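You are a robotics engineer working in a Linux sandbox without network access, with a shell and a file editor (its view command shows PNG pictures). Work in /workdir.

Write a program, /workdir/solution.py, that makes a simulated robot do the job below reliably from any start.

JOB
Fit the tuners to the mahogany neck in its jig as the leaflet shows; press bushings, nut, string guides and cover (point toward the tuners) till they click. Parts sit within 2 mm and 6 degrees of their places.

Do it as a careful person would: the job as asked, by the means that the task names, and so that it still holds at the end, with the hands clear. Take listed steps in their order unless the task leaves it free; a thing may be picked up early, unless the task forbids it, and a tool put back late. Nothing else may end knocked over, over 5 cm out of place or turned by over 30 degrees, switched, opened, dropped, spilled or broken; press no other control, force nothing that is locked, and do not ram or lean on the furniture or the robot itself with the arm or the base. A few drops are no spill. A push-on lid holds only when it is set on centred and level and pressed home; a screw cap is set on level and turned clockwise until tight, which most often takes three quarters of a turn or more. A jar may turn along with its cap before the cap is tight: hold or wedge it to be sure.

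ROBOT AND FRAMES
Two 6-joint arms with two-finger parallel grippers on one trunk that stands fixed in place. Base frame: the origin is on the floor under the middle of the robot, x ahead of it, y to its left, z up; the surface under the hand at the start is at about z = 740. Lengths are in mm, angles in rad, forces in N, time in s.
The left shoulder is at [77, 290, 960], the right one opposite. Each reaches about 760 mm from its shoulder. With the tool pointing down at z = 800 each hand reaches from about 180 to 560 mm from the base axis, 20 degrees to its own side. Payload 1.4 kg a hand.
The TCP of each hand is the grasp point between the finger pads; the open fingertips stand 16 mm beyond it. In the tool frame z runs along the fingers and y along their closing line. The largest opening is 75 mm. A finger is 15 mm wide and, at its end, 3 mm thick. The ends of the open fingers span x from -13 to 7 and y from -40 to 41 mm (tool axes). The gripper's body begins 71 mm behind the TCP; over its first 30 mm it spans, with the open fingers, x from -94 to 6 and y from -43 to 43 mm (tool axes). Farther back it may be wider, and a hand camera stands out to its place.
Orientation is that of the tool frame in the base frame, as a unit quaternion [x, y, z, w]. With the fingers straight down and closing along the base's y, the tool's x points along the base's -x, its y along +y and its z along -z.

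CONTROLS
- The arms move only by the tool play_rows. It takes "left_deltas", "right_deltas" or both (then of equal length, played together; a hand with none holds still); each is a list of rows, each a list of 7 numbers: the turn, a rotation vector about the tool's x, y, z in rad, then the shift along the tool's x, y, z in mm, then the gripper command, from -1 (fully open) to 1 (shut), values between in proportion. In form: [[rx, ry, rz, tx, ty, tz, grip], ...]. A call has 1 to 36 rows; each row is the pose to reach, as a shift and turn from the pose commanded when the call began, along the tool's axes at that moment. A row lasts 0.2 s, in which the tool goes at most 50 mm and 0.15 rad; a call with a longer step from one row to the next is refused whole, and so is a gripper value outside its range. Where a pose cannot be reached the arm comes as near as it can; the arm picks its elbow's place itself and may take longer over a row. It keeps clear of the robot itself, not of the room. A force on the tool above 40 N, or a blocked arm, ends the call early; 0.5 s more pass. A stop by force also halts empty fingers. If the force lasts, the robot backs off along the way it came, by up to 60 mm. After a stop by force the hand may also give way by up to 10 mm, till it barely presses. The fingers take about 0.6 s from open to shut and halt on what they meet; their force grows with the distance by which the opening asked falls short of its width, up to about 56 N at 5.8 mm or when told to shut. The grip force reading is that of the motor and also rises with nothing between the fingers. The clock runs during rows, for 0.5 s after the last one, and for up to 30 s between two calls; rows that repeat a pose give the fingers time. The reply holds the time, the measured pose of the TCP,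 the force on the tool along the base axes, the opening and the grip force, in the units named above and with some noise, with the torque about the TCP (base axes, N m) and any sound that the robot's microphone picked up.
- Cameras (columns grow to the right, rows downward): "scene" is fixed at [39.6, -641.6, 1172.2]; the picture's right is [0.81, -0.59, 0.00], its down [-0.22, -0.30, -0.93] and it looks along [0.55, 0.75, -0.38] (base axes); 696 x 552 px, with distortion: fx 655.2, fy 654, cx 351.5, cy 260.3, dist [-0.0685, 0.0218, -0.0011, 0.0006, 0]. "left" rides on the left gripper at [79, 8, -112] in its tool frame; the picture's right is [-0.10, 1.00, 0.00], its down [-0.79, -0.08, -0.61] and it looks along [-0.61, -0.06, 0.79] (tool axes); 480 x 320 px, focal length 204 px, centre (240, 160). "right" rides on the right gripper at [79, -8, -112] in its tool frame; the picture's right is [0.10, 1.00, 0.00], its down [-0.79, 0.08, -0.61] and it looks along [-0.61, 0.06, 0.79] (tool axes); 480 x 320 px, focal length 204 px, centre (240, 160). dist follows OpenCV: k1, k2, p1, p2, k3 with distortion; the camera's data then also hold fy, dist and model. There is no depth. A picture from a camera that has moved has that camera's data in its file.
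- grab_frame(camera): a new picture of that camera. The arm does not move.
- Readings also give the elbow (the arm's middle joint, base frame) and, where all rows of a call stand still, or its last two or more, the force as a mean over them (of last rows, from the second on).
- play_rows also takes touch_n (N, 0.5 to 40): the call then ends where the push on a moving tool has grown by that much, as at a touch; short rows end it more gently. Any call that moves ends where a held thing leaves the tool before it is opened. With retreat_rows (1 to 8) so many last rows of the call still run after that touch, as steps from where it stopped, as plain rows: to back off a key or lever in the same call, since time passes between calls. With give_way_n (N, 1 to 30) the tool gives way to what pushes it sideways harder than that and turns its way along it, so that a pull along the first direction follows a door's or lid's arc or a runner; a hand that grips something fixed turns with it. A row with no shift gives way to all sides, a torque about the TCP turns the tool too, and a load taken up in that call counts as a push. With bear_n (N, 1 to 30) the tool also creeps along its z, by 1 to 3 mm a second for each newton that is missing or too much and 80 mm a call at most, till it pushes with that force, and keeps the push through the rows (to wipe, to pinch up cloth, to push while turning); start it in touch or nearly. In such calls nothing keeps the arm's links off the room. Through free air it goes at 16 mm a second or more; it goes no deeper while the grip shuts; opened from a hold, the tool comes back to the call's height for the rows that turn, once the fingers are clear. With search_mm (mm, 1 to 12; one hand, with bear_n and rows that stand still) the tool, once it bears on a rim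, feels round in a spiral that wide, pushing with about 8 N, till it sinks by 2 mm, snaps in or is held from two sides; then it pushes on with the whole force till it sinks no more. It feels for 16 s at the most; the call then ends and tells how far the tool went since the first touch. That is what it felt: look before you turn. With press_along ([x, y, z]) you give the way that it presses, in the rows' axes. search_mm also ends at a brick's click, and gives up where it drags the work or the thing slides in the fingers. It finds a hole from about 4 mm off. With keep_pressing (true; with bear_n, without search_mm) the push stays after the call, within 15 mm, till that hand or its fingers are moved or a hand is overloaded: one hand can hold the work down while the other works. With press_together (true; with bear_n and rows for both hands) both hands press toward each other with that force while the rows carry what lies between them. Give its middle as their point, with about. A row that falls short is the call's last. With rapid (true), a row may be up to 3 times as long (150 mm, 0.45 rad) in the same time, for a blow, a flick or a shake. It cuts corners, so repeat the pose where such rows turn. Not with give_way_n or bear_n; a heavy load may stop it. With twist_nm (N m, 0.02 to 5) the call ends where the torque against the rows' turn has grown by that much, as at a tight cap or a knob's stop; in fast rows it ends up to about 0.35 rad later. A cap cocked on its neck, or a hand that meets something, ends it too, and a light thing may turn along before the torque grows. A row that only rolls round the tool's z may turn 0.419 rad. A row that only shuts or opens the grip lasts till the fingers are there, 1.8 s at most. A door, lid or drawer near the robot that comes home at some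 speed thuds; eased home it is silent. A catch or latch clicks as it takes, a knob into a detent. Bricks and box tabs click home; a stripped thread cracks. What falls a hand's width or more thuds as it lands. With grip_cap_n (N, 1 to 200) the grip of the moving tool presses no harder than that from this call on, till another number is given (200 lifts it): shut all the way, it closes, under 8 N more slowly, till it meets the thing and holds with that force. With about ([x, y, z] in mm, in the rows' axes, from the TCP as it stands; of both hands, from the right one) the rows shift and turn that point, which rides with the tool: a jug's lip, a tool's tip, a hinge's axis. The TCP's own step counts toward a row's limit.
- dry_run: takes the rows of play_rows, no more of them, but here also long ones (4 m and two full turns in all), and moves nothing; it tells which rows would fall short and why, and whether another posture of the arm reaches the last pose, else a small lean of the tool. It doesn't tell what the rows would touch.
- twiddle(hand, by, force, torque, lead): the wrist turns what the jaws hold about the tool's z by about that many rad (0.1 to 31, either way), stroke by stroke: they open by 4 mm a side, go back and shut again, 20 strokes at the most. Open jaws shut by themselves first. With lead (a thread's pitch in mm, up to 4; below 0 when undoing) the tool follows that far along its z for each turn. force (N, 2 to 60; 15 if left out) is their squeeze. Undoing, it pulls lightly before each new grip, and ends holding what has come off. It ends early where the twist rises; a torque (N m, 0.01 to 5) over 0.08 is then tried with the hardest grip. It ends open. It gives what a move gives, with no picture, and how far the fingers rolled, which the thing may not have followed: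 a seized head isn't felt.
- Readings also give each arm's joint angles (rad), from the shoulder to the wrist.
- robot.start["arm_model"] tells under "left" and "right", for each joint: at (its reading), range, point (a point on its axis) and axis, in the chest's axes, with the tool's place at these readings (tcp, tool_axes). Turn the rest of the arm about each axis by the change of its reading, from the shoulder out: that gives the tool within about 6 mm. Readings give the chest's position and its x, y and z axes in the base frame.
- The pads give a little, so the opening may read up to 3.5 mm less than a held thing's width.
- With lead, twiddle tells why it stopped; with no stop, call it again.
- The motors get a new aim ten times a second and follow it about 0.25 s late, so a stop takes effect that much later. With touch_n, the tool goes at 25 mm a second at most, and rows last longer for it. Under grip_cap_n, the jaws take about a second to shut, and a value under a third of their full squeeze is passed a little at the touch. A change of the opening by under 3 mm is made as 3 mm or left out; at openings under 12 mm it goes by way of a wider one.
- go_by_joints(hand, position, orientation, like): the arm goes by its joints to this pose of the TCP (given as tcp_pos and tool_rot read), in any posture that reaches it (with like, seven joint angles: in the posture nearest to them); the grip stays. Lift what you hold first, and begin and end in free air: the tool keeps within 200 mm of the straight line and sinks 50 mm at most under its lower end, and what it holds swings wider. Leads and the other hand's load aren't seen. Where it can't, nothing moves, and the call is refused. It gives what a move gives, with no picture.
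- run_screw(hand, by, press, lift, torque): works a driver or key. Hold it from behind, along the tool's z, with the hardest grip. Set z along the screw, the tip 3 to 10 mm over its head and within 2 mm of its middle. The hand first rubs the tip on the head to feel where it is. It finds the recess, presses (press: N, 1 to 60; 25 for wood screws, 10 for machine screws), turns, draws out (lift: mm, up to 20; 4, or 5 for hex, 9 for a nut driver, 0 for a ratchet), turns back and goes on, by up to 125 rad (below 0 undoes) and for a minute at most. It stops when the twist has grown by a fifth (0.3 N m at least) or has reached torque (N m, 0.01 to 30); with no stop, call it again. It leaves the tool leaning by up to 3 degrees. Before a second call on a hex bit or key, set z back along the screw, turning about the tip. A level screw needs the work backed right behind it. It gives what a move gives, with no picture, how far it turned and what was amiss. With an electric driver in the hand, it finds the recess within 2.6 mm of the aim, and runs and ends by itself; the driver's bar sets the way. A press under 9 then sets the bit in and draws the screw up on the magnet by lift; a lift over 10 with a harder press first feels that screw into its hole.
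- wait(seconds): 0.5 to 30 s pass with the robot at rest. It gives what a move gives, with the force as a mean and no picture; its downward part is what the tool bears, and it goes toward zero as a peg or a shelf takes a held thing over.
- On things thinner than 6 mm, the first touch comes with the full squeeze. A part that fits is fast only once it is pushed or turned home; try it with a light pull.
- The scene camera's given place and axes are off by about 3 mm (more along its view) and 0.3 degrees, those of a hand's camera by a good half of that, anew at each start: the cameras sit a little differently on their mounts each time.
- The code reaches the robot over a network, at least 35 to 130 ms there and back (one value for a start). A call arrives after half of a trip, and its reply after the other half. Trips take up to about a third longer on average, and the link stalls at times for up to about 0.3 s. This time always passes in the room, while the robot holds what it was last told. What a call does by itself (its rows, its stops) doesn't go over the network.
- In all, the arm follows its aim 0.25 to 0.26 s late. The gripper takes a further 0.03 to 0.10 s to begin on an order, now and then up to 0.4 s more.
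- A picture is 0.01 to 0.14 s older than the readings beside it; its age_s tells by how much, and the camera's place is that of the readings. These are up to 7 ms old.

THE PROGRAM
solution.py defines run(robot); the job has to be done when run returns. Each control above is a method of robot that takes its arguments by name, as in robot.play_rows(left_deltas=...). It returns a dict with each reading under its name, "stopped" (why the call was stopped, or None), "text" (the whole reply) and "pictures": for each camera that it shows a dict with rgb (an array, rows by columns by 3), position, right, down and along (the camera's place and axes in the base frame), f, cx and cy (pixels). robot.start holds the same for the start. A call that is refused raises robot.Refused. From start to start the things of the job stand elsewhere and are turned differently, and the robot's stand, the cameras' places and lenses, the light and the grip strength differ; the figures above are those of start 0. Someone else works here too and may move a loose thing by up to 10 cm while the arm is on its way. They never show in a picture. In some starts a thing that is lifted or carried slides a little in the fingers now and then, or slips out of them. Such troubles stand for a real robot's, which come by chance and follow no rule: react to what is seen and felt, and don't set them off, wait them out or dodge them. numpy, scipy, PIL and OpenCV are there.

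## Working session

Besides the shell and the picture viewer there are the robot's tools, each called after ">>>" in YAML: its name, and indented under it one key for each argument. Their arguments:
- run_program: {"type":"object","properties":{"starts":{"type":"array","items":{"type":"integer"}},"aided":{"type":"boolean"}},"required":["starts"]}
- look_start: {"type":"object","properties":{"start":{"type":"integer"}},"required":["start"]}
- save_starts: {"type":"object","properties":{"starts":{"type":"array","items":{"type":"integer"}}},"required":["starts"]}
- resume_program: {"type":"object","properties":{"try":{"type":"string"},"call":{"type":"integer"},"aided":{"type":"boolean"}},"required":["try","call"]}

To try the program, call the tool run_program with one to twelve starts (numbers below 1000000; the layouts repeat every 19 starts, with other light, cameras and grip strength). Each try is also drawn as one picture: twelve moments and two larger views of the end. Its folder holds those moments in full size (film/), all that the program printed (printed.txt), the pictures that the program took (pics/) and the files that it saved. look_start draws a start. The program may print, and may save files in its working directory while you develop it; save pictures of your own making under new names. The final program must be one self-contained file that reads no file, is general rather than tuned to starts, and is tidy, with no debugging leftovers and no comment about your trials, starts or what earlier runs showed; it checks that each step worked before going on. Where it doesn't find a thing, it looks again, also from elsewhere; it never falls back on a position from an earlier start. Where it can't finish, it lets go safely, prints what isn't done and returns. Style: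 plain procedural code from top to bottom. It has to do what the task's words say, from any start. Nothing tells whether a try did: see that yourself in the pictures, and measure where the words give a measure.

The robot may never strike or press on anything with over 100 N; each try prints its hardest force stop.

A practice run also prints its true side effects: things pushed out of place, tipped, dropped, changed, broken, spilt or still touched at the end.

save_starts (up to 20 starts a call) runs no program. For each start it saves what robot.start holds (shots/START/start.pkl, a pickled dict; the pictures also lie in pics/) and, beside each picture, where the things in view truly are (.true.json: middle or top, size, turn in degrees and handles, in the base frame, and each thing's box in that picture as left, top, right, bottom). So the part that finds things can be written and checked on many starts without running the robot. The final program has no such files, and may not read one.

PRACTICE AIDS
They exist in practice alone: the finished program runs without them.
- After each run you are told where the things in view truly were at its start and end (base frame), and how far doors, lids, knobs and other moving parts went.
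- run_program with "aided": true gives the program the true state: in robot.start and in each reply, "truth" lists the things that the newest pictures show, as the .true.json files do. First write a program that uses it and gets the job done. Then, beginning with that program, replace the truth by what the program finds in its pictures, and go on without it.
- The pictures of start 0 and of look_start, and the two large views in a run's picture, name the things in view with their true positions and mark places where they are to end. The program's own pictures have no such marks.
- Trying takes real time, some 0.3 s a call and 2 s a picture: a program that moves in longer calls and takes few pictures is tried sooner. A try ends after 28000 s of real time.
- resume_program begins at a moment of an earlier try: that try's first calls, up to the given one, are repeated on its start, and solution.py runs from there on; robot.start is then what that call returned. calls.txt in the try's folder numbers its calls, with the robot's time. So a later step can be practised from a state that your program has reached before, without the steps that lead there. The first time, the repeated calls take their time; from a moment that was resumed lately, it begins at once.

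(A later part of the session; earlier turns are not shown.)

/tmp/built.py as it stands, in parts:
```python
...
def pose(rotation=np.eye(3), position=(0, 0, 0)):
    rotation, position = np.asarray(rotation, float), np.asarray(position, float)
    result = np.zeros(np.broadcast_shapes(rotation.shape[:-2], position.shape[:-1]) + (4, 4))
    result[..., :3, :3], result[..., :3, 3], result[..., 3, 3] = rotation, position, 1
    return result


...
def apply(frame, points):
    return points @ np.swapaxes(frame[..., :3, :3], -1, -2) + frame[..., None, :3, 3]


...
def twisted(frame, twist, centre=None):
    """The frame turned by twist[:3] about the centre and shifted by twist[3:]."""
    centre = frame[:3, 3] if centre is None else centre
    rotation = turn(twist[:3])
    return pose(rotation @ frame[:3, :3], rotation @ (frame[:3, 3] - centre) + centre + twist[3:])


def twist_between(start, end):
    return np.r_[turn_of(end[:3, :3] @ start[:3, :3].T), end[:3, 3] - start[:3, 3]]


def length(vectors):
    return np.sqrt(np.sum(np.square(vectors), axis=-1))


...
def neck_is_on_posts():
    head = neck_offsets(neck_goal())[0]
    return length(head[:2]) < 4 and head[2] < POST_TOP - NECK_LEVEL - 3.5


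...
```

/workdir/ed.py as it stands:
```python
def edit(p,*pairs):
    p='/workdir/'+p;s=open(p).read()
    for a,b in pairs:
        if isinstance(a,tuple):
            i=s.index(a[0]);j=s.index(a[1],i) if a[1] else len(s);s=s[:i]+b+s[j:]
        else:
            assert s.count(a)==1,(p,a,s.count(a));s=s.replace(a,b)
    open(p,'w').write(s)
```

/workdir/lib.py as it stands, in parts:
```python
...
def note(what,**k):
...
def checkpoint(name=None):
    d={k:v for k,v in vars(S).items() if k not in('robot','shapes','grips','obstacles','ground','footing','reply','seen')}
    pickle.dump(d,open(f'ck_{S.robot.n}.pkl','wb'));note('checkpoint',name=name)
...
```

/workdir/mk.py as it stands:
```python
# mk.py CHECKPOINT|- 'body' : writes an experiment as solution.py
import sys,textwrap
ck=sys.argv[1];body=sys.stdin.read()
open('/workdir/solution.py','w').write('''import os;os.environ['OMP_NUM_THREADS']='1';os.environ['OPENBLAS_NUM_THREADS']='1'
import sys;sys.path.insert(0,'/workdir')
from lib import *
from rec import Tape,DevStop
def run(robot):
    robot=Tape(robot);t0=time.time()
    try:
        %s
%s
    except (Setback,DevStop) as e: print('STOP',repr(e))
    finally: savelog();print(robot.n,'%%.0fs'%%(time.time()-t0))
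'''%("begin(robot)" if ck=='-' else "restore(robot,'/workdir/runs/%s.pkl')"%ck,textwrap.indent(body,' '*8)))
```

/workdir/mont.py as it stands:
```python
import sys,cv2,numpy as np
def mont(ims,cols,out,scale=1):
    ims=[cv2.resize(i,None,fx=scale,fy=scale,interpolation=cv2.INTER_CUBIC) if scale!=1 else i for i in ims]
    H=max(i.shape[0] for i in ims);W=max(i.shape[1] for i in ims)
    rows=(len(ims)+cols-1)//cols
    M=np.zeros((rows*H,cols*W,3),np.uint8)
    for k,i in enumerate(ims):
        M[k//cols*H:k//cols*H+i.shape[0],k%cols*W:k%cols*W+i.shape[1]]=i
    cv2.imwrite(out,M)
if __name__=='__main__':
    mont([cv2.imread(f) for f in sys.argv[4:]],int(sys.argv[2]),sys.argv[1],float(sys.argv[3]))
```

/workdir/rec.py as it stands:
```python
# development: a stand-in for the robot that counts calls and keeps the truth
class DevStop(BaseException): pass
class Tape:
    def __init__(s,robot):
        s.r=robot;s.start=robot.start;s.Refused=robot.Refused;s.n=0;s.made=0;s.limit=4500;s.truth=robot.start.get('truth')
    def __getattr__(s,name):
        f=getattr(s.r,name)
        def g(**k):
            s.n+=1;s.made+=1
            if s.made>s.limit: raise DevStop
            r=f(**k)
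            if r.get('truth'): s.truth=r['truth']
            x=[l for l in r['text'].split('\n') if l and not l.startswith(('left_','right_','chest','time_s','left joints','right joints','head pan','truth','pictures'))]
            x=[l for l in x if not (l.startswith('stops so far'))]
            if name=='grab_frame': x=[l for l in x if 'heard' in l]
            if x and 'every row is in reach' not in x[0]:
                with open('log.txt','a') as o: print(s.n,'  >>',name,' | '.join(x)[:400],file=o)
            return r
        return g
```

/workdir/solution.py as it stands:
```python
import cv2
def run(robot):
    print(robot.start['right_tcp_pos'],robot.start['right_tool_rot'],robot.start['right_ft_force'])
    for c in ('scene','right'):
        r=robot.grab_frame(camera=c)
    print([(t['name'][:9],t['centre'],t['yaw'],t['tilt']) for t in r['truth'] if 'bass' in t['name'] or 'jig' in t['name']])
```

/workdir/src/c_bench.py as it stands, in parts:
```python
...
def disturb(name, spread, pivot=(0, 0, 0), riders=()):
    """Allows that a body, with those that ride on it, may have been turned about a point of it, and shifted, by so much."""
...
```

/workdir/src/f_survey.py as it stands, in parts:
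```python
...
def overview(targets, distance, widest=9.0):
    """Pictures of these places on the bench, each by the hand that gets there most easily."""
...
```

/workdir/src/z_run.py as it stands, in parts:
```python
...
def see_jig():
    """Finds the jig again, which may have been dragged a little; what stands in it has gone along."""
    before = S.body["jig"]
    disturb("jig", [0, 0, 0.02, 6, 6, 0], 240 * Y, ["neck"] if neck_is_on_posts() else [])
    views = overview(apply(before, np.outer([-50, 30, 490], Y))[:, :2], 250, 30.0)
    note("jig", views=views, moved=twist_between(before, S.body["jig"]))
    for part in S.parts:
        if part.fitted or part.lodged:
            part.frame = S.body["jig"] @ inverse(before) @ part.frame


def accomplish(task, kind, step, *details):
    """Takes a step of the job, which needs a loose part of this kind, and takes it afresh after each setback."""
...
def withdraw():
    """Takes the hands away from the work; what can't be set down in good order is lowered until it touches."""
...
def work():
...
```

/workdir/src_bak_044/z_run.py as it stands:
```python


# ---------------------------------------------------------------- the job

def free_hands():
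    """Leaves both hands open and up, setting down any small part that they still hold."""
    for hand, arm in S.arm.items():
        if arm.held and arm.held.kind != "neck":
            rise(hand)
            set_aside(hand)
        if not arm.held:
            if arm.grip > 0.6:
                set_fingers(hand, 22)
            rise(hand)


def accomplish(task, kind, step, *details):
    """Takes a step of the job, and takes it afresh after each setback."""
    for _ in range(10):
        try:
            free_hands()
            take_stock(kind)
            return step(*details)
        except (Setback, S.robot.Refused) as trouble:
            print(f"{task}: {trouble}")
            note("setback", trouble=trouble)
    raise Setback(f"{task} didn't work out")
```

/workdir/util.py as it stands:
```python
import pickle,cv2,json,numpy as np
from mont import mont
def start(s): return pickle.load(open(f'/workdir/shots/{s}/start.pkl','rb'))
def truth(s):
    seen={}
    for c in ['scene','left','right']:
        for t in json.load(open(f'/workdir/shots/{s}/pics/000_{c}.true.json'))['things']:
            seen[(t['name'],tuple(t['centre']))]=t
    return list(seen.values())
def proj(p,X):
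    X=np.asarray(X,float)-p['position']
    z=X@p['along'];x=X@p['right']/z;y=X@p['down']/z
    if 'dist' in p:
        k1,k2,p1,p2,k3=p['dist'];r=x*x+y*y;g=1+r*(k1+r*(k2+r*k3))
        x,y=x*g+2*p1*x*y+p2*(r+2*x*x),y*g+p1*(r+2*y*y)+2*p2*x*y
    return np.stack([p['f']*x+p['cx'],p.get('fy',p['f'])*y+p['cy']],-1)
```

View /workdir/v/a.png

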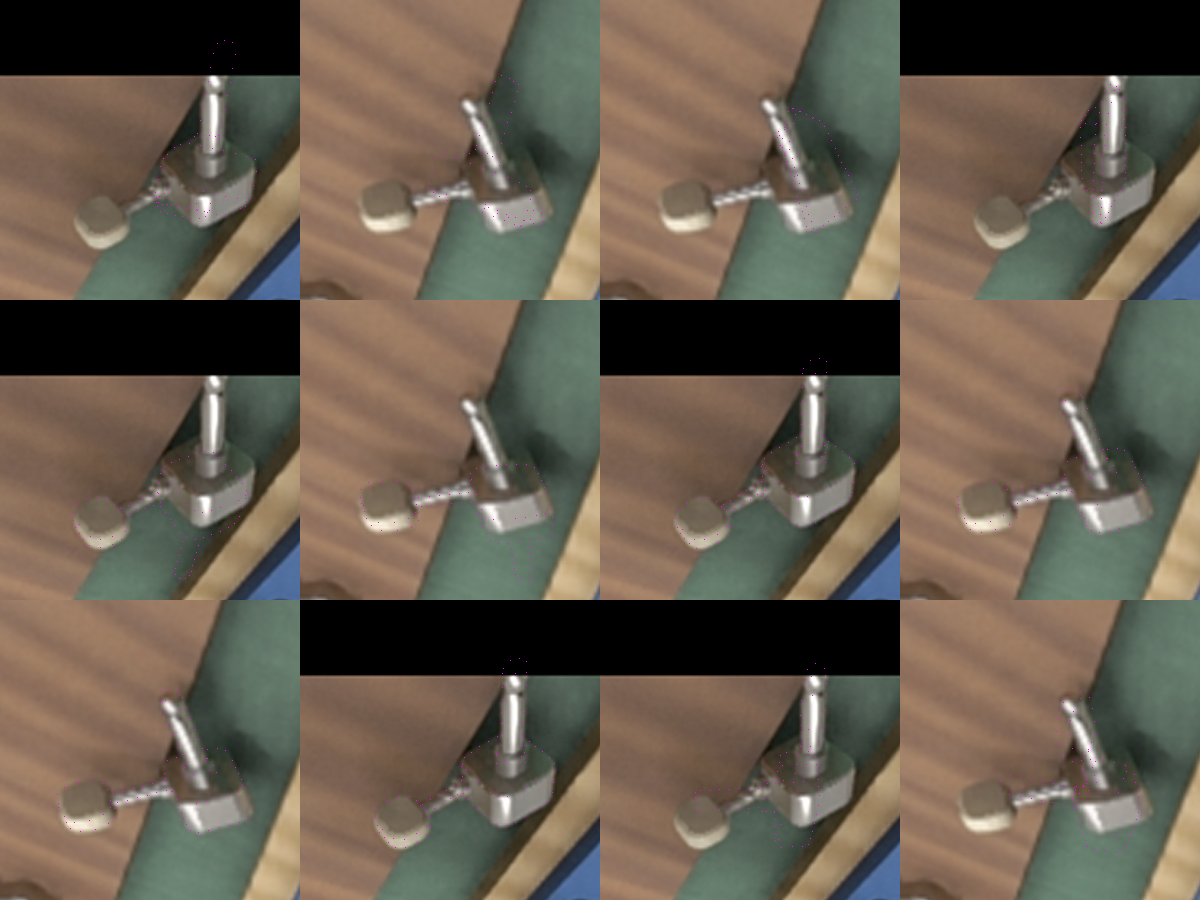

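```bash
cd /workdir && sed -n 284,462p src/d_parts.py
```

```text
def in_sight(view, point, margin=0.0):
    pixel, depth = project(view.camera, np.asarray(point, float))
    border = 3 + margin * FOCAL / max(depth, 1)
    return (depth > 30 and np.all(pixel > border) and np.all(pixel < np.array(PICTURE[::-1]) - border)
            and not view.mask[int(pixel[1]), int(pixel[0])])


def rough_poses(model, views, spot, anchor, count):
    """The poses with a point of the part near a spot that best fit the colours in the views, trying all attitudes."""
    rotations, level = model.attitudes.rotations, model.attitudes.level
    near = ground_at(spot + np.vstack([circle(0, 0, share * (model.radius + 4), 0, 24) for share in (0.3, 0.6, 1)]))
    if np.ptp(near) < 1:
        keep = level | (np.arange(len(level)) % 3 == 0)
        rotations, level = rotations[keep], level[keep]
    steps = np.linspace(-model.scatter, model.scatter, 7)
    shifts = np.array([(x, y, 0) for x in steps for y in steps if np.hypot(x, y) < 1.1 * model.scatter])
    frames = pose(rotations, spot - rotations @ np.array(anchor, float))
    hull = apply(frames, model.hull).astype(np.float32)
    lifts = np.stack([(ground_at(hull + shift, S.footing) - hull[..., 2]).max(1) for shift in shifts.astype(np.float32)], 1)
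    middle = np.median(lifts, 1, keepdims=True)
    frames, score = shifted(frames, middle * Z), 0
    for view in views:
        points, material, area = visible_skin(model, frames, view, 48)
        centres = spot + shifts + lifts[..., None] * Z
        moves = project(view.camera, centres)[0] - project(view.camera, spot + middle[..., None] * Z)[0]
        pixels = project(view.camera, points)[0][:, None].astype(np.float32) + moves[:, :, None].astype(np.float32)
        pixels[..., 1] = np.clip(pixels[..., 1], 0, PICTURE[0] - 1) + (PICTURE[0] * material[:, None]).astype(np.float32)
        maps = evidence(view).reshape(-1, PICTURE[1])
        score = score + sample(maps, pixels).sum(-1) * area[:, None] * min(resolution(view, spot), 1.5)
    best = score.argmax(1)
    rows = np.arange(len(best))
    frames, score = shifted(frames, shifts[best] + (lifts[rows, best][:, None] - middle) * Z), score[rows, best]
    chosen = []
    marks = apply(frames, model.hull[::len(model.hull) // 8]) if model.spins else apply(frames, np.outer([0, 12], Z))
    for wanted, quota in ((level, count // 2), (~level, count)):
        left = np.where(wanted, score, -np.inf)
        while len(chosen) < quota and left.max() > -np.inf:
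            chosen.append(left.argmax())
            left[length(marks - marks[chosen[-1]]).max(1) < 0.2 * model.radius + 1] = -np.inf
    return frames[chosen], level[chosen]


def edge_errors(model, frames, view, reach, count=72):
    """Matches the part's edges in a view; gives their points, gains, errors in pixels and merits."""
    points, tangents, step = visible_edges(model, frames, view, count)
    pixels, normals, gain, _ = edge_geometry(view.camera, points, tangents)
    steps = np.arange(-np.ceil(reach) - 1, np.ceil(reach) + 1.1, 1.0 if reach > 2.5 else 0.5)
    slopes = np.dstack([sample(view.slopes[..., k:k + 3].copy(), pixels[:, :, None] + normals[:, :, None] * steps[:, None]).reshape(-1, len(steps), 3)
                        for k in (0, 3)]).reshape(-1, len(steps), 2, 3)
    flat = normals.reshape(-1, 1, 2, 1).astype(np.float32)
    across = length(slopes[:, :, 0] * flat[:, :, 0] + slopes[:, :, 1] * flat[:, :, 1])
    clarity = across**2 / (np.sum(slopes**2, (2, 3)) + 0.02)
    merit = clarity**2 * across / (across + 0.5) * np.exp(-0.5 * (steps / reach) ** 2) * (abs(steps) <= reach)
    error, merit = best_peaks(across, merit, steps)
    free = unhidden(view, points, pixels)
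    return points, gain, error.reshape(free.shape), merit.reshape(free.shape) * free, step[:, None] * free


def refine(model, views, frames, prior, rests=True, reaches=(3.0, 2.2, 1.5, 1.0, 0.8)):
    """Pulls the poses onto the edges in the views; the prior is each pose's information matrix."""
    total = np.zeros((len(frames), 6))
    for reach in reaches:
        hub = apply(frames, np.array([model.weight], float))
        slopes, errors, weights, scales = [], [], [], []
        for view in views:
            evidence(view)
            size = resolution(view, hub[0, 0])
            points, gain, error, merit, step = edge_errors(model, frames, view, max(reach * size, 1.5))
            slopes.append(np.concatenate([np.cross(points - hub, gain), gain], -1))
            errors.append(error)
            weights.append(merit * step * size / 3)
            scales.append(np.full(error.shape, max(reach * size / 3, 0.45)))
        slopes, errors, weights, scales = (np.concatenate(each, 1) for each in (slopes, errors, weights, scales))
        fixed, pull = prior + np.diag([20, 20, 20, 0.1, 0.1, 0.1]), -np.einsum("hij,hj->hi", np.broadcast_to(prior, (len(frames), 6, 6)), total)
        fixed = np.broadcast_to(fixed, (len(frames), 6, 6)).copy()
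        if rests:
            fixed[:, 5, 5] += np.where(prior[..., 0, 0] > 1e3, 30, 1)
            pull[:, 5] += np.where(prior[..., 0, 0] > 1e3, 30, 1) * np.clip(resting_lift(model, frames), -2, 2)
        move = np.zeros((len(frames), 6))
        for _ in range(3):
            weight = weights / (scales**2 + (errors - np.einsum("hni,hi->hn", slopes, move)) ** 2)
            weighted = np.swapaxes(slopes * weight[..., None], 1, 2)
            move = np.linalg.solve(fixed + weighted @ slopes, pull[..., None] + weighted @ errors[..., None])[..., 0]
        total += move
        spin = turn(move[:, :3])
        frames = pose(spin @ frames[:, :3, :3], np.einsum("hij,hj->hi", spin, frames[:, :3, 3] - hub[:, 0]) + hub[:, 0] + move[:, 3:])
    return frames


def appraise(model, views, frames):
    """For each pose: the evidence for it, and the shares of its colours and of its edges that fit."""
    colour = area_seen = edges = length_seen = 1e-6
    for view in views:
        maps, size = evidence(view), resolution(view, frames[0, :3, 3])
        points, material, area = visible_skin(model, frames, view, 240)
        pixels = project(view.camera, points)[0]
        area = (area * min(size, 1.5))[:, None] * unhidden(view, points, pixels)
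        area_seen = area_seen + np.sum(area * np.array([1, 1, 1, 1, 0.3, 0.5])[material], 1)
        pixels[..., 1] = np.clip(pixels[..., 1], 0, PICTURE[0] - 1) + PICTURE[0] * material
        colour = colour + np.sum(area * sample(maps.reshape(-1, PICTURE[1]), pixels), 1)
        _, _, error, merit, step = edge_errors(model, frames, view, 1.5, 120)
        step = step * min(size, 1.5)
        edges = edges + np.sum(merit * np.exp(-(error / (0.5 + 0.25 * size)) ** 2) * step, 1)
        length_seen = length_seen + step.sum(1)
    return colour + 4 * (edges - 0.15 * length_seen), colour / area_seen, edges / length_seen


def views_on(views, spot, count=3):
    """The few views that show a spot best."""
    showing = [view for view in views if in_sight(view, spot, 6)]
    return sorted(showing, key=lambda view: length(view.camera[:3, 3] - spot) + 60 * (not in_sight(view, spot, 25)))[:count]


def new_part(kind, frame, **facts):
    """A part is fitted once it is in its place, and lodged if it is stuck there askew."""
    return Record(kind=kind, frame=frame, fitted=False, lodged=False, inspected=False, tries=0, failed=[], **facts)


def identify(kinds, views, spot, material):
    """The part of one of these kinds that best explains a material that the views show at a spot."""
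    best = None
    for kind in kinds:
        model = S.shapes[kind]
        frames, level = rough_poses(model, views, spot, model.anchors[material], 16)
        prior = np.where(level[:, None, None], np.diag([3e4, 3e4, 0, 0, 0, 0]), np.diag([8.0, 8, 0, 0, 0, 0]))
        frames = refine(model, views, frames, prior)
        score, colour, edges = appraise(model, views, frames)
        uneven = np.ptp(ground_at(apply(frames, model.hull * 1.2 - 0.2 * np.array(model.weight))), axis=1) > 1
        score -= abs(score) * (np.where(level, 0, np.where(uneven, 0.03, 0.12)) + 0.05 * np.maximum(abs(resting_lift(model, frames)) - 1, 0))
        k = score.argmax()
        if best is None or score[k] > best.score:
            best = new_part(kind, frames[k], score=score[k], colour=colour[k], edges=edges[k])
    return best


def spots_of(views, material, size, least, area):
    """Places on the bench where a material shows in the views, the clearest first."""
    grid = np.stack(np.meshgrid(np.arange(*area[0], 1.5), np.arange(*area[1], 1.5), indexing="ij"), -1)
    points = np.dstack([grid, ground_at(grid, S.footing) + 6])
    total, weights = 0, 0.02
    for view in views:
        pixels, depth = project(view.camera, points)
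        weight = (depth > 30) * (sample(view.mask, pixels, cv2.INTER_NEAREST) == 0) * (200 / length(points - view.camera[:3, 3])) ** 5
        total, weights = total + weight * np.maximum(sample(evidence(view)[material], pixels), 0), weights + weight
    smooth = cv2.GaussianBlur(total / weights, (0, 0), size / 1.5)
    peaks = (smooth >= cv2.dilate(smooth, np.ones((9, 9)))) & (smooth > least)
    return points[peaks][np.argsort(-smooth[peaks])]


def middle_of(part):
    return apply(part.frame, np.array([S.shapes[part.kind].weight], float))[0]


def distance_to(part, point):
    model = S.shapes[part.kind]
    return length((apply(part.frame, model.skin[:, :3]) - point)[:, :2]).min()


def find_parts(views, area, known):
    """The parts that the views show within an area, ((least x, greatest x), (least y, greatest y)), besides those known."""
    found, fitted = [], [part.kind for part in known if part.fitted]
    for material, size, least in ((IVORY, 5, 0.18), (BRASS, 3.5, 0.2), (STEEL, 3, 0.13)):
        wanted = [kind for kind, model in S.shapes.items() if material in model.anchors and fitted.count(kind) < model.needed]
        for spot in spots_of(views, material, size, least, area) if wanted else []:
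            showing = views_on(views, spot)
            if not showing or any(distance_to(part, spot) < 3 for part in [*known, *(each for each in found if each.edges > 0.3)]):
                continue
            part = identify(wanted, showing, spot, material)
            if abs(resting_lift(S.shapes[part.kind], part.frame)) < 4 and part.colour > 0.15 and part.edges > 0.12 and part.colour + 3 * part.edges > 0.95:
                found.append(part)
    kept = []
    for part in sorted(found, key=lambda part: -part.score):
        if all(distance_to(better, middle_of(part)) > 2.5 for better in [*kept, *known]):
            kept.append(part)
    return kept
```

```bash
cd /workdir && grep checkpoint runs/051_start0/log.txt | tr '\n' ';'; echo; grep checkpoint runs/051_start3/log.txt | tr '\n' ';'
```

```text
90 checkpoint name=finding the things;166 checkpoint name=a tuner;229 checkpoint name=a tuner;314 checkpoint name=a tuner;375 checkpoint name=a tuner;424 checkpoint name=a tuner;469 checkpoint name=a tuner;478 checkpoint name=the tuners;713 checkpoint name=the neck;781 checkpoint name=bushing 1;850 checkpoint name=bushing 2;926 checkpoint name=bushing 3;995 checkpoint name=bushing 4;1064 checkpoint name=bushing 5;1140 checkpoint name=bushing 6;1436 checkpoint name=the nut;1856 checkpoint name=the cover;2061 checkpoint name=string guide 1;2241 checkpoint name=string guide 2;2362 checkpoint name=the last check of the neck;
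85 checkpoint name=finding the things;149 checkpoint name=a tuner;388 checkpoint name=a tuner;467 checkpoint name=a tuner;532 checkpoint name=a tuner;597 checkpoint name=a tuner;645 checkpoint name=a tuner;654 checkpoint name=the tuners;957 checkpoint name=the neck;1074 checkpoint name=bushing 1;1189 checkpoint name=bushing 2;1325 checkpoint name=bushing 3;1406 checkpoint name=bushing 4;1491 checkpoint name=bushing 5;1801 checkpoint name=bushing 6;
```

```bash
cd /workdir && python mk.py - <<'E'
def jigtest():
    for tw in ([0,0,.02,12,6,0],[0,0,-.01,-5,-14,0]):
        b=dict(S.body);D=twisted(np.eye(4),np.array(tw,float),np.array([0,0,760.]))
        for n in ['jig']+['neck']*bool(neck_is_on_posts()): S.body[n]=D@S.body[n]
        for p in S.parts:
            if p.fitted: p.frame=D@p.frame
        see_jig();note('jigtest',jig=twist_between(b['jig']@pose(position=760*Z),S.body['jig']@pose(position=760*Z)),neck=twist_between(b['neck'],S.body['neck']))
accomplish(*STEPS[0]);S.done=1;checkpoint('survey')
jigtest()
work()
jigtest()
withdraw()
E
```

```text
(no output)
```

>>> run_program:
  starts: [9,2,3,13]
  aided: true

```text
start 9: the program crashed; ended at 126 s after 88 calls; force stops 0; side effects: none; picture: runs/053_start9/film.png
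truly, at the start (base frame, mm): mahogany neck middle [661.0, 160.0, 777.0], turned -90.0 degrees; bass side tuner middle [462.0, -184.0, 767.0], turned 70.0 degrees; bass side tuner middle [542.0, -220.0, 767.0], turned -95.0 degrees; bass side tuner middle [638.0, -207.0, 767.0], turned -46.0 degrees; treble side tuner middle [459.0, -293.0, 767.0], turned -35.0 degrees; treble side tuner middle [555.0, -276.0, 767.0], turned -175.0 degrees; treble side tuner middle [626.0, -357.0, 762.0], turned -155.0 degrees; tuner bushing middle [418.0, 195.0, 753.0], turned 150.0 degrees; tuner bushing middle [406.0, 226.0, 754.0], turned 86.0 degrees; tuner bushing middle [409.0, 115.0, 753.0], turned 93.0 degrees; tuner bushing middle [435.0, -25.0, 753.0], turned 5.0 degrees; tuner bushing middle [394.0, -24.0, 753.0], turned -77.0 degrees; tuner bushing middle [398.0, -80.0, 753.0], turned 77.0 degrees; bone nut middle [387.0, 370.0, 751.0], turned -179.0 degrees; truss rod cover middle [441.0, 280.0, 751.0], turned 140.0 degrees; string guide middle [449.0, 164.0, 748.0], turned 16.0 degrees
truly, at the end (base frame, mm): mahogany neck middle [661.0, 160.0, 777.0], turned -90.0 degrees; bass side tuner middle [462.0, -184.0, 767.0], turned 70.0 degrees; bass side tuner middle [542.0, -220.0, 767.0], turned -95.0 degrees; bass side tuner middle [638.0, -207.0, 767.0], turned -46.0 degrees; treble side tuner middle [459.0, -293.0, 767.0], turned -35.0 degrees; treble side tuner middle [555.0, -276.0, 767.0], turned -175.0 degrees; treble side tuner middle [626.0, -357.0, 762.0], turned -155.0 degrees; tuner bushing middle [418.0, 195.0, 753.0], turned 150.0 degrees; tuner bushing middle [406.0, 226.0, 754.0], turned 86.0 degrees; tuner bushing middle [409.0, 115.0, 753.0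], turned 93.0 degrees; tuner bushing middle [435.0, -25.0, 753.0], turned 5.0 degrees; tuner bushing middle [394.0, -24.0, 753.0], turned -77.0 degrees; tuner bushing middle [398.0, -80.0, 753.0], turned 77.0 degrees; bone nut middle [387.0, 370.0, 751.0], turned -179.0 degrees; truss rod cover middle [441.0, 280.0, 751.0], turned 140.0 degrees; string guide middle [449.0, 164.0, 748.0], turned 16.0 degrees
88 243s
Traceback (most recent call last):
  File "solution.py", line 17, in run
    jigtest()
    ~~~~~~~^^
  File "solution.py", line 15, in jigtest
    see_jig();note('jigtest',jig=twist_between(b['jig']@pose(position=760*Z),S.body['jig']@pose(position=760*Z)),neck=twist_between(b['neck'],S.body['neck']))
    ~~~~~~~^^
  File "/workdir/src/z_run.py", line 24, in see_jig
    views = overview(apply(before, np.outer([-50, 30, 490], Y))[:, :2], 250, 30.0)
  File "/workdir/src/f_survey.py", line 125, in overview
    views.append(look(hand, widest))
                 ~~~~^^^^^^^^^^^^^^
TypeError: look() takes 1 positional argument but 2 were given

start 2: the program crashed; ended at 119 s after 90 calls; force stops 0; side effects: none; picture: runs/053_start2/film.png
truly, at the start (base frame, mm): mahogany neck middle [483.0, 54.0, 777.0], turned -89.0 degrees; bass side tuner middle [189.0, -406.0, 761.0], turned 96.0 degrees; bass side tuner middle [268.0, -287.0, 767.0], turned -23.0 degrees; bass side tuner middle [509.0, -311.0, 758.0], turned -26.0 degrees; treble side tuner middle [252.0, -386.0, 767.0], turned -178.0 degrees; treble side tuner middle [345.0, -394.0, 767.0], turned 90.0 degrees; treble side tuner middle [463.0, -431.0, 767.0], turned -159.0 degrees; tuner bushing middle [246.0, 16.0, 744.0], turned -74.0 degrees; tuner bushing middle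 [247.0, -118.0, 744.0], turned 151.0 degrees; tuner bushing middle [229.0, 106.0, 753.0], turned 141.0 degrees; tuner bushing middle [182.0, -117.0, 746.0], turned 107.0 degrees; tuner bushing middle [212.0, -167.0, 753.0], turned -90.0 degrees; tuner bushing middle [179.0, -181.0, 744.0], turned -90.0 degrees; bone nut middle [214.0, 244.0, 751.0], turned 86.0 degrees; truss rod cover middle [176.0, 192.0, 746.0], turned -119.0 degrees; string guide middle [243.0, 180.0, 744.0], turned 127.0 degrees
truly, at the end (base frame, mm): mahogany neck middle [483.0, 54.0, 777.0], turned -89.0 degrees; bass side tuner middle [189.0, -406.0, 761.0], turned 96.0 degrees; bass side tuner middle [268.0, -287.0, 767.0], turned -23.0 degrees; bass side tuner middle [509.0, -311.0, 758.0], turned -26.0 degrees; treble side tuner middle [252.0, -386.0, 767.0], turned -178.0 degrees; treble side tuner middle [345.0, -394.0, 767.0], turned 90.0 degrees; treble side tuner middle [463.0, -431.0, 767.0], turned -159.0 degrees; tuner bushing middle [246.0, 16.0, 744.0], turned -74.0 degrees; tuner bushing middle [247.0, -118.0, 744.0], turned 151.0 degrees; tuner bushing middle [229.0, 106.0, 753.0], turned 141.0 degrees; tuner bushing middle [182.0, -117.0, 746.0], turned 107.0 degrees; tuner bushing middle [212.0, -167.0, 753.0], turned -90.0 degrees; tuner bushing middle [179.0, -181.0, 744.0], turned -90.0 degrees; string guide middle [243.0, 180.0, 744.0], turned 127.0 degrees; string guide middle [244.0, 64.0, 744.0], turned -90.0 degrees; tuner board middle [345.0, -355.0, 744.0], turned -90.0 degrees
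90 220s
Traceback (most recent call last):
  File "solution.py", line 17, in run
    jigtest()
    ~~~~~~~^^
  File "solution.py", line 15, in jigtest
    see_jig();note('jigtest',jig=twist_between(b['jig']@pose(position=760*Z),S.body['jig']@pose(position=760*Z)),neck=twist_between(b['neck'],S.body['neck']))
    ~~~~~~~^^
  File "/workdir/src/z_run.py", line 24, in see_jig
    views = overview(apply(before, np.outer([-50, 30, 490], Y))[:, :2], 250, 30.0)
  File "/workdir/src/f_survey.py", line 125, in overview
    views.append(look(hand, widest))
                 ~~~~^^^^^^^^^^^^^^
TypeError: look() takes 1 positional argument but 2 were given

start 3: the program crashed; ended at 126 s after 100 calls; force stops 0; side effects: none; picture: runs/053_start3/film.png
truly, at the start (base frame, mm): mahogany neck middle [564.0, 230.0, 777.0], turned -92.0 degrees; bass side tuner middle [321.0, -118.0, 761.0], turned 115.0 degrees; bass side tuner middle [505.0, -292.0, 767.0], turned -173.0 degrees; bass side tuner middle [578.0, -176.0, 768.0], turned 123.0 degrees; treble side tuner middle [386.0, -302.0, 762.0], turned -169.0 degrees; treble side tuner middle [445.0, -244.0, 767.0], turned 90.0 degrees; treble side tuner middle [580.0, -239.0, 767.0], turned 118.0 degrees; tuner bushing middle [328.0, -53.0, 753.0], turned -88.0 degrees; tuner bushing middle [264.0, 269.0, 744.0], turned 118.0 degrees; tuner bushing middle [332.0, 79.0, 753.0], turned -94.0 degrees; tuner bushing middle [279.0, 186.0, 744.0], turned -88.0 degrees; tuner bushing middle [342.0, -13.0, 746.0], turned 180.0 degrees; tuner bushing middle [278.0, 77.0, 744.0], turned -38.0 degrees; bone nut middle [305.0, 326.0, 751.0], turned -147.0 degrees; truss rod cover middle [305.0, 366.0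, 754.0], turned -85.0 degrees; string guide middle [320.0, 409.0, 753.0], turned -165.0 degrees
truly, at the end (base frame, mm): mahogany neck middle [564.0, 230.0, 777.0], turned -92.0 degrees; bass side tuner middle [321.0, -118.0, 761.0], turned 115.0 degrees; bass side tuner middle [505.0, -292.0, 767.0], turned -173.0 degrees; bass side tuner middle [578.0, -176.0, 768.0], turned 123.0 degrees; treble side tuner middle [386.0, -302.0, 762.0], turned -169.0 degrees; treble side tuner middle [445.0, -244.0, 767.0], turned 90.0 degrees; treble side tuner middle [580.0, -239.0, 767.0], turned 118.0 degrees; tuner bushing middle [328.0, -53.0, 753.0], turned -88.0 degrees; tuner bushing middle [264.0, 269.0, 744.0], turned 118.0 degrees; tuner bushing middle [332.0, 79.0, 753.0], turned -94.0 degrees; tuner bushing middle [279.0, 186.0, 744.0], turned -88.0 degrees; tuner bushing middle [278.0, 77.0, 744.0], turned -38.0 degrees; bone nut middle [305.0, 326.0, 751.0], turned -147.0 degrees; truss rod cover middle [305.0, 366.0, 754.0], turned -85.0 degrees; string guide middle [320.0, 409.0, 753.0], turned -165.0 degrees; string guide middle [323.0, 134.0, 753.0], turned -35.0 degrees
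100 224s
Traceback (most recent call last):
  File "solution.py", line 17, in run
    jigtest()
    ~~~~~~~^^
  File "solution.py", line 15, in jigtest
    see_jig();note('jigtest',jig=twist_between(b['jig']@pose(position=760*Z),S.body['jig']@pose(position=760*Z)),neck=twist_between(b['neck'],S.body['neck']))
    ~~~~~~~^^
  File "/workdir/src/z_run.py", line 24, in see_jig
    views = overview(apply(before, np.outer([-50, 30, 490], Y))[:, :2], 250, 30.0)
  File "/workdir/src/f_survey.py", line 125, in overview
    views.append(look(hand, widest))
                 ~~~~^^^^^^^^^^^^^^
TypeError: look() takes 1 positional argument but 2 were given

start 13: the program crashed; ended at 115 s after 85 calls; force stops 0; side effects: none; picture: runs/053_start13/film.png
truly, at the start (base frame, mm): mahogany neck middle [652.0, 197.0, 777.0], turned -90.0 degrees; bass side tuner middle [416.0, -144.0, 767.0], turned -177.0 degrees; bass side tuner middle [518.0, -119.0, 763.0], turned -105.0 degrees; bass side tuner middle [715.0, -213.0, 758.0], turned -129.0 degrees; treble side tuner middle [418.0, -244.0, 767.0], turned -4.0 degrees; treble side tuner middle [475.0, -265.0, 767.0], turned 119.0 degrees; treble side tuner middle [590.0, -299.0, 760.0], turned -122.0 degrees; tuner bushing middle [414.0, 40.0, 753.0], turned -144.0 degrees; tuner bushing middle [410.0, 159.0, 753.0], turned 79.0 degrees; tuner bushing middle [442.0, -56.0, 746.0], turned -7.0 degrees; tuner bushing middle [376.0, 234.0, 744.0], turned 63.0 degrees; tuner bushing middle [382.0, -34.0, 746.0], turned -33.0 degrees; tuner bushing middle [448.0, 162.0, 744.0], turned -123.0 degrees; bone nut middle [412.0, 405.0, 754.0], turned -90.0 degrees; truss rod cover middle [412.0, 339.0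, 754.0], turned -90.0 degrees; string guide middle [466.0, 223.0, 744.0], turned 170.0 degrees
truly, at the end (base frame, mm): mahogany neck middle [652.0, 197.0, 777.0], turned -90.0 degrees; bass side tuner middle [416.0, -144.0, 767.0], turned -177.0 degrees; bass side tuner middle [518.0, -119.0, 763.0], turned -105.0 degrees; bass side tuner middle [715.0, -213.0, 758.0], turned -129.0 degrees; treble side tuner middle [418.0, -244.0, 767.0], turned -4.0 degrees; treble side tuner middle [475.0, -265.0, 767.0], turned 119.0 degrees; treble side tuner middle [590.0, -299.0, 760.0], turned -122.0 degrees; tuner bushing middle [414.0, 40.0, 753.0], turned -144.0 degrees; tuner bushing middle [410.0, 159.0, 753.0], turned 79.0 degrees; tuner bushing middle [442.0, -56.0, 746.0], turned -7.0 degrees; tuner bushing middle [382.0, -34.0, 746.0], turned -33.0 degrees; tuner bushing middle [448.0, 162.0, 744.0], turned -123.0 degrees; string guide middle [466.0, 223.0, 744.0], turned 170.0 degrees; string guide middle [417.0, 97.0, 753.0], turned 66.0 degrees; fittings board middle [412.0, 170.0, 748.0], turned -90.0 degrees; neck jig middle [542.0, 222.0, 755.0], turned -90.0 degrees
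85 240s
Traceback (most recent call last):
  File "solution.py", line 17, in run
    jigtest()
    ~~~~~~~^^
  File "solution.py", line 15, in jigtest
    see_jig();note('jigtest',jig=twist_between(b['jig']@pose(position=760*Z),S.body['jig']@pose(position=760*Z)),neck=twist_between(b['neck'],S.body['neck']))
    ~~~~~~~^^
  File "/workdir/src/z_run.py", line 24, in see_jig
    views = overview(apply(before, np.outer([-50, 30, 490], Y))[:, :2], 250, 30.0)
  File "/workdir/src/f_survey.py", line 125, in overview
    views.append(look(hand, widest))
                 ~~~~^^^^^^^^^^^^^^
TypeError: look() takes 1 positional argument but 2 were given
```

```bash
cd /workdir && sed -n 130,160p lib.py
```

```text
        if S.clicks>c or reply["stopped"]: break
    if not reply["stopped"]: play(hand, rows_for(hand, command, straight(command, start, 10)))
    arm.lag=np.zeros(6)
    note("ptest",view=look(eye) if eye else snap(hand),part=part,tr=trf(name))
_look=look
def look(hand):
    v=_look(hand);S.seen={**getattr(S,'seen',{}),hand:v};return v
```

```bash
cd /workdir && sed -i 's/^def look(hand):/def look(hand,widest=9.):/; s/v=_look(hand);/v=_look(hand,widest);/' lib.py && ls runs/053_start13/ck* && python - <<'E'
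import re
s=open('/workdir/solution.py').read()
open('/tmp/full_sol.py','w').write(s)
E
python mk.py 053_start13/ck_82 <<'E'
pass
E
ls runs/053_start13
```

```text
runs/053_start13/ck_82.pkl
calls.txt
ck_82.pkl
film
film.png
log.txt
notes.pkl
notes.pkls
pics
printed.txt
solution.py
```

```bash
cd /workdir && python mk.py 053_start13/ck_82 <<'E'
def jigtest():
    for tw in ([0,0,.02,12,6,0],[0,0,-.01,-5,-14,0],[0,0,-.04,-20,10,0]):
        b=dict(S.body);D=twisted(np.eye(4),np.array(tw,float),np.array([0,0,760.]))
        for n in ['jig']+['neck']*bool(neck_is_on_posts()): S.body[n]=D@S.body[n]
        for p in S.parts:
            if p.fitted: p.frame=D@p.frame
        see_jig();print('jigtest',twist_between(b['jig']@pose(position=760*Z),S.body['jig']@pose(position=760*Z))*[57,57,57,1,1,1],twist_between(b['neck'],S.body['neck']))
jigtest()
E
```

```text
(no output)
```

>>> resume_program:
  try: "runs/053_start13"
  call: 82
  aided: true

```text
start 13: the program ran to its end; ended at 128 s after 34 calls; force stops 0; side effects: none; picture: runs/054_start13/film.png
truly, at the start (base frame, mm): mahogany neck middle [652.0, 197.0, 777.0], turned -90.0 degrees; bass side tuner middle [416.0, -144.0, 767.0], turned -177.0 degrees; bass side tuner middle [518.0, -119.0, 763.0], turned -105.0 degrees; bass side tuner middle [715.0, -213.0, 758.0], turned -129.0 degrees; treble side tuner middle [418.0, -244.0, 767.0], turned -4.0 degrees; treble side tuner middle [475.0, -265.0, 767.0], turned 119.0 degrees; treble side tuner middle [590.0, -299.0, 760.0], turned -122.0 degrees; tuner bushing middle [414.0, 40.0, 753.0], turned -144.0 degrees; tuner bushing middle [410.0, 159.0, 753.0], turned 79.0 degrees; tuner bushing middle [442.0, -56.0, 746.0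], turned -7.0 degrees; tuner bushing middle [376.0, 234.0, 744.0], turned 63.0 degrees; tuner bushing middle [382.0, -34.0, 746.0], turned -33.0 degrees; tuner bushing middle [448.0, 162.0, 744.0], turned -123.0 degrees; bone nut middle [412.0, 405.0, 754.0], turned -90.0 degrees; truss rod cover middle [412.0, 339.0, 754.0], turned -90.0 degrees; string guide middle [466.0, 223.0, 744.0], turned 170.0 degrees
truly, at the end (base frame, mm): mahogany neck middle [652.0, 197.0, 777.0], turned -90.0 degrees; bass side tuner middle [416.0, -144.0, 767.0], turned -177.0 degrees; bass side tuner middle [518.0, -119.0, 763.0], turned -105.0 degrees; bass side tuner middle [715.0, -213.0, 758.0], turned -129.0 degrees; treble side tuner middle [418.0, -244.0, 767.0], turned -4.0 degrees; treble side tuner middle [475.0, -265.0, 767.0], turned 119.0 degrees; treble side tuner middle [590.0, -299.0, 760.0], turned -122.0 degrees; tuner bushing middle [414.0, 40.0, 753.0], turned -144.0 degrees; tuner bushing middle [410.0, 159.0, 753.0], turned 79.0 degrees; tuner bushing middle [442.0, -56.0, 746.0], turned -7.0 degrees; tuner bushing middle [382.0, -34.0, 746.0], turned -33.0 degrees; tuner bushing middle [448.0, 162.0, 744.0], turned -123.0 degrees; bone nut middle [412.0, 405.0, 754.0], turned -90.0 degrees; truss rod cover middle [412.0, 339.0, 754.0], turned -90.0 degrees; string guide middle [466.0, 223.0, 744.0], turned 170.0 degrees; string guide middle [417.0, 97.0, 753.0], turned 66.0 degrees
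jigtest [ 0.    0.   -0.03  0.19 -0.11 -0.  ] [ 0.   -0.   -0.   -1.62  0.14  0.61]
jigtest [ 0.    0.    0.04 -0.03  0.14  0.  ] [-0.   -0.    0.    0.09  0.04 -0.  ]
jigtest [ 0.   -0.   -1.33 -6.36 -0.31  0.  ] [-0.    0.   -0.   -0.11 -0.04 -0.  ]
116 22s
```

```bash
cd /workdir && python - <<'E'
from ed import edit
edit('src/z_run.py',(('    disturb("jig", [0, 0, 0.02','    for part in S.parts:'),'''    for _ in range(3):
        known = S.body["jig"]
        disturb("jig", [0, 0, 0.02, 6, 6, 0], 240 * Y, ["neck"] if neck_is_on_posts() else [])
        overview(apply(known, np.outer([-50, 30, 490], Y))[:, :2], 250, 30.0)
        note("jig", moved=twist_between(known, S.body["jig"]))
        if length(twist_between(known, S.body["jig"])[3:]) < 3:
            break
'''))
E
python mk.py - <<'E'
def jigtest():
    for tw in ([0,0,.02,12,6,0],[0,0,-.01,-5,-14,0]):
        b=dict(S.body);D=twisted(np.eye(4),np.array(tw,float),np.array([0,0,760.]))
        for n in ['jig']+['neck']*bool(neck_is_on_posts()): S.body[n]=D@S.body[n]
        for p in S.parts:
            if p.fitted: p.frame=D@p.frame
        see_jig();note('jigtest',jig=twist_between(b['jig']@pose(position=760*Z),S.body['jig']@pose(position=760*Z)),neck=twist_between(b['neck'],S.body['neck']))
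work()
jigtest()
withdraw()
E
```

```text
(no output)
```

>>> run_program:
  starts: [9,2,3,13]
  aided: true

```text
start 9: the program ran to its end; ended at 2961 s after 2624 calls; force stops 0; side effects: none; picture: runs/055_start9/film.png
truly, at the start (base frame, mm): mahogany neck middle [661.0, 160.0, 777.0], turned -90.0 degrees; bass side tuner middle [462.0, -184.0, 767.0], turned 70.0 degrees; bass side tuner middle [542.0, -220.0, 767.0], turned -95.0 degrees; bass side tuner middle [638.0, -207.0, 767.0], turned -46.0 degrees; treble side tuner middle [459.0, -293.0, 767.0], turned -35.0 degrees; treble side tuner middle [555.0, -276.0, 767.0], turned -175.0 degrees; treble side tuner middle [626.0, -357.0, 762.0], turned -155.0 degrees; tuner bushing middle [418.0, 195.0, 753.0], turned 150.0 degrees; tuner bushing middle [406.0, 226.0, 754.0], turned 86.0 degrees; tuner bushing middle [409.0, 115.0, 753.0], turned 93.0 degrees; tuner bushing middle [435.0, -25.0, 753.0], turned 5.0 degrees; tuner bushing middle [394.0, -24.0, 753.0], turned -77.0 degrees; tuner bushing middle [398.0, -80.0, 753.0], turned 77.0 degrees; bone nut middle [387.0, 370.0, 751.0], turned -179.0 degrees; truss rod cover middle [441.0, 280.0, 751.0], turned 140.0 degrees; string guide middle [449.0, 164.0, 748.0], turned 16.0 degrees
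truly, at the end (base frame, mm): mahogany neck middle [544.0, 171.0, 783.0], turned -90.0 degrees; bass side tuner middle [578.0, -70.0, 777.0], turned -90.0 degrees; bass side tuner middle [578.0, -110.0, 777.0], turned -90.0 degrees; bass side tuner middle [578.0, -30.0, 777.0], turned -90.0 degrees; treble side tuner middle [507.0, -69.0, 777.0], turned 89.0 degrees; treble side tuner middle [507.0, -109.0, 777.0], turned 89.0 degrees; treble side tuner middle [507.0, -29.0, 777.0], turned 90.0 degrees; tuner bushing middle [418.0, 195.0, 753.0], turned 150.0 degrees; tuner bushing middle [406.0, 226.0, 754.0], turned 86.0 degrees; tuner bushing middle [409.0, 115.0, 753.0], turned 93.0 degrees; tuner bushing middle [564.0, -106.0, 783.0], turned -11.0 degrees; tuner bushing middle [564.0, -66.0, 783.0], turned -76.0 degrees; tuner bushing middle [522.0, -106.0, 783.0], turned -82.0 degrees; bone nut middle [387.0, 370.0, 751.0], turned -179.0 degrees; truss rod cover middle [441.0, 280.0, 751.0], turned 140.0 degrees; string guide middle [449.0, 164.0, 748.0], turned 16.0 degrees
a tuner: the far tuner won't go into its place
the neck: the neck doesn't lie true
bushing 4: the bushing isn't where it was
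bushing 4: the bushing isn't where it was
bushing 4: the bushing isn't where it was
bushing 4: no loose bushing is in sight
bushing 4: no loose bushing is in sight
bushing 4: no loose bushing is in sight
bushing 4: no loose bushing is in sight
bushing 4: no loose bushing is in sight
bushing 4: no loose bushing is in sight
bushing 4: no loose bushing is in sight
bushing 4: no loose bushing is in sight
bushing 4: no loose bushing is in sight
bushing 4: no loose bushing is in sight
bushing 4: no loose bushing is in sight
Not done: bushing 4, bushing 5, bushing 6, the nut, the cover, string guide 1, string guide 2, the last check of the neck
2624 1757s

start 2: the program ran to its end; ended at 2426 s after 2255 calls; force stops 0; side effects: none; picture: runs/055_start2/film.png
truly, at the start (base frame, mm): mahogany neck middle [483.0, 54.0, 777.0], turned -89.0 degrees; bass side tuner middle [189.0, -406.0, 761.0], turned 96.0 degrees; bass side tuner middle [268.0, -287.0, 767.0], turned -23.0 degrees; bass side tuner middle [509.0, -311.0, 758.0], turned -26.0 degrees; treble side tuner middle [252.0, -386.0, 767.0], turned -178.0 degrees; treble side tuner middle [345.0, -394.0, 767.0], turned 90.0 degrees; treble side tuner middle [463.0, -431.0, 767.0], turned -159.0 degrees; tuner bushing middle [246.0, 16.0, 744.0], turned -74.0 degrees; tuner bushing middle [247.0, -118.0, 744.0], turned 151.0 degrees; tuner bushing middle [229.0, 106.0, 753.0], turned 141.0 degrees; tuner bushing middle [182.0, -117.0, 746.0], turned 107.0 degrees; tuner bushing middle [212.0, -167.0, 753.0], turned -90.0 degrees; tuner bushing middle [179.0, -181.0, 744.0], turned -90.0 degrees; bone nut middle [214.0, 244.0, 751.0], turned 86.0 degrees; truss rod cover middle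 [176.0, 192.0, 746.0], turned -119.0 degrees; string guide middle [243.0, 180.0, 744.0], turned 127.0 degrees
truly, at the end (base frame, mm): mahogany neck middle [342.0, 71.0, 783.0], turned -90.0 degrees; tuner bushing middle [183.0, -117.0, 746.0], turned 110.0 degrees; string guide middle [243.0, 180.0, 744.0], turned 127.0 degrees; tuner board middle [345.0, -355.0, 744.0], turned -90.0 degrees
a tuner: the near tuner isn't where it was
bushing 4: the bushing isn't where it was
bushing 4: the bushing isn't where it was
bushing 4: the bushing isn't where it was
bushing 4: no loose bushing is in sight
bushing 4: no loose bushing is in sight
bushing 4: no loose bushing is in sight
bushing 4: no loose bushing is in sight
bushing 4: no loose bushing is in sight
bushing 4: no loose bushing is in sight
bushing 4: no loose bushing is in sight
bushing 4: no loose bushing is in sight
bushing 4: no loose bushing is in sight
bushing 4: no loose bushing is in sight
bushing 4: no loose bushing is in sight
Not done: bushing 4, bushing 5, bushing 6, the nut, the cover, string guide 1, string guide 2, the last check of the neck
2255 1429s

start 3: the program ran to its end; ended at 2586 s after 2311 calls; force stops 0; side effects: none; picture: runs/055_start3/film.png
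truly, at the start (base frame, mm): mahogany neck middle [564.0, 230.0, 777.0], turned -92.0 degrees; bass side tuner middle [321.0, -118.0, 761.0], turned 115.0 degrees; bass side tuner middle [505.0, -292.0, 767.0], turned -173.0 degrees; bass side tuner middle [578.0, -176.0, 768.0], turned 123.0 degrees; treble side tuner middle [386.0, -302.0, 762.0], turned -169.0 degrees; treble side tuner middle [445.0, -244.0, 767.0], turned 90.0 degrees; treble side tuner middle [580.0, -239.0, 767.0], turned 118.0 degrees; tuner bushing middle [328.0, -53.0, 753.0], turned -88.0 degrees; tuner bushing middle [264.0, 269.0, 744.0], turned 118.0 degrees; tuner bushing middle [332.0, 79.0, 753.0], turned -94.0 degrees; tuner bushing middle [279.0, 186.0, 744.0], turned -88.0 degrees; tuner bushing middle [342.0, -13.0, 746.0], turned 180.0 degrees; tuner bushing middle [278.0, 77.0, 744.0], turned -38.0 degrees; bone nut middle [305.0, 326.0, 751.0], turned -147.0 degrees; truss rod cover middle [305.0, 366.0, 754.0], turned -85.0 degrees; string guide middle [320.0, 409.0, 753.0], turned -165.0 degrees
truly, at the end (base frame, mm): mahogany neck middle [443.0, 222.0, 783.0], turned -90.0 degrees; tuner bushing middle [264.0, 269.0, 744.0], turned 118.0 degrees; tuner bushing middle [279.0, 186.0, 744.0], turned -88.0 degrees; tuner bushing middle [278.0, 77.0, 744.0], turned -38.0 degrees; bone nut middle [305.0, 326.0, 751.0], turned -152.0 degrees; truss rod cover middle [305.0, 366.0, 754.0], turned -85.0 degrees; string guide middle [319.0, 409.0, 753.0], turned -164.0 degrees; fittings board middle [311.0, 170.0, 748.0], turned -90.0 degrees; neck jig middle [442.0, 222.0, 755.0], turned -90.0 degrees; tuner board middle [445.0, -205.0, 744.0], turned -90.0 degrees
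a tuner: the near tuner isn't where it was
bushing 4: the bushing isn't where it was
bushing 4: the bushing isn't where it was
bushing 4: the bushing isn't where it was
bushing 4: no loose bushing is in sight
bushing 4: no loose bushing is in sight
bushing 4: no loose bushing is in sight
bushing 4: no loose bushing is in sight
bushing 4: no loose bushing is in sight
bushing 4: no loose bushing is in sight
bushing 4: no loose bushing is in sight
bushing 4: no loose bushing is in sight
bushing 4: no loose bushing is in sight
bushing 4: no loose bushing is in sight
bushing 4: no loose bushing is in sight
Not done: bushing 4, bushing 5, bushing 6, the nut, the cover, string guide 1, string guide 2, the last check of the neck
2311 1522s

start 13: the program ran to its end; ended at 3344 s after 3012 calls; force stops 0; side effects: none; picture: runs/055_start13/film.png
truly, at the start (base frame, mm): mahogany neck middle [652.0, 197.0, 777.0], turned -90.0 degrees; bass side tuner middle [416.0, -144.0, 767.0], turned -177.0 degrees; bass side tuner middle [518.0, -119.0, 763.0], turned -105.0 degrees; bass side tuner middle [715.0, -213.0, 758.0], turned -129.0 degrees; treble side tuner middle [418.0, -244.0, 767.0], turned -4.0 degrees; treble side tuner middle [475.0, -265.0, 767.0], turned 119.0 degrees; treble side tuner middle [590.0, -299.0, 760.0], turned -122.0 degrees; tuner bushing middle [414.0, 40.0, 753.0], turned -144.0 degrees; tuner bushing middle [410.0, 159.0, 753.0], turned 79.0 degrees; tuner bushing middle [442.0, -56.0, 746.0], turned -7.0 degrees; tuner bushing middle [376.0, 234.0, 744.0], turned 63.0 degrees; tuner bushing middle [382.0, -34.0, 746.0], turned -33.0 degrees; tuner bushing middle [448.0, 162.0, 744.0], turned -123.0 degrees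; bone nut middle [412.0, 405.0, 754.0], turned -90.0 degrees; truss rod cover middle [412.0, 339.0, 754.0], turned -90.0 degrees; string guide middle [466.0, 223.0, 744.0], turned 170.0 degrees
truly, at the end (base frame, mm): mahogany neck middle [543.0, 222.0, 783.0], turned -90.0 degrees; bass side tuner middle [578.0, -19.0, 777.0], turned -90.0 degrees; bass side tuner middle [578.0, -59.0, 777.0], turned -89.0 degrees; bass side tuner middle [578.0, 21.0, 777.0], turned -90.0 degrees; treble side tuner middle [507.0, -19.0, 777.0], turned 90.0 degrees; treble side tuner middle [506.0, -59.0, 777.0], turned 90.0 degrees; treble side tuner middle [507.0, 21.0, 777.0], turned 90.0 degrees; tuner bushing middle [521.0, -56.0, 783.0], turned -149.0 degrees; tuner bushing middle [409.0, 159.0, 753.0], turned 79.0 degrees; tuner bushing middle [563.0, -56.0, 783.0], turned 11.0 degrees; tuner bushing middle [563.0, -16.0, 783.0], turned -113.0 degrees; tuner bushing middle [448.0, 162.0, 744.0], turned -123.0 degrees; string guide middle [466.0, 223.0, 744.0], turned 170.0 degrees; string guide middle [417.0, 97.0, 753.0], turned 56.0 degrees; fittings board middle [411.0, 170.0, 748.0], turned -90.0 degrees; neck jig middle [542.0, 222.0, 755.0], turned -90.0 degrees
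the neck: the neck doesn't lie true
bushing 3: the bushing doesn't click
bushing 3: the bushing doesn't click
bushing 4: the bushing isn't where it was
bushing 4: the bushing isn't where it was
bushing 4: the bushing isn't where it was
bushing 4: no loose bushing is in sight
bushing 4: no loose bushing is in sight
bushing 4: no loose bushing is in sight
bushing 4: no loose bushing is in sight
bushing 4: no loose bushing is in sight
bushing 4: no loose bushing is in sight
bushing 4: no loose bushing is in sight
bushing 4: no loose bushing is in sight
bushing 4: no loose bushing is in sight
bushing 4: no loose bushing is in sight
bushing 4: no loose bushing is in sight
Not done: bushing 4, bushing 5, bushing 6, the nut, the cover, string guide 1, string guide 2, the last check of the neck
3012 2002s
```

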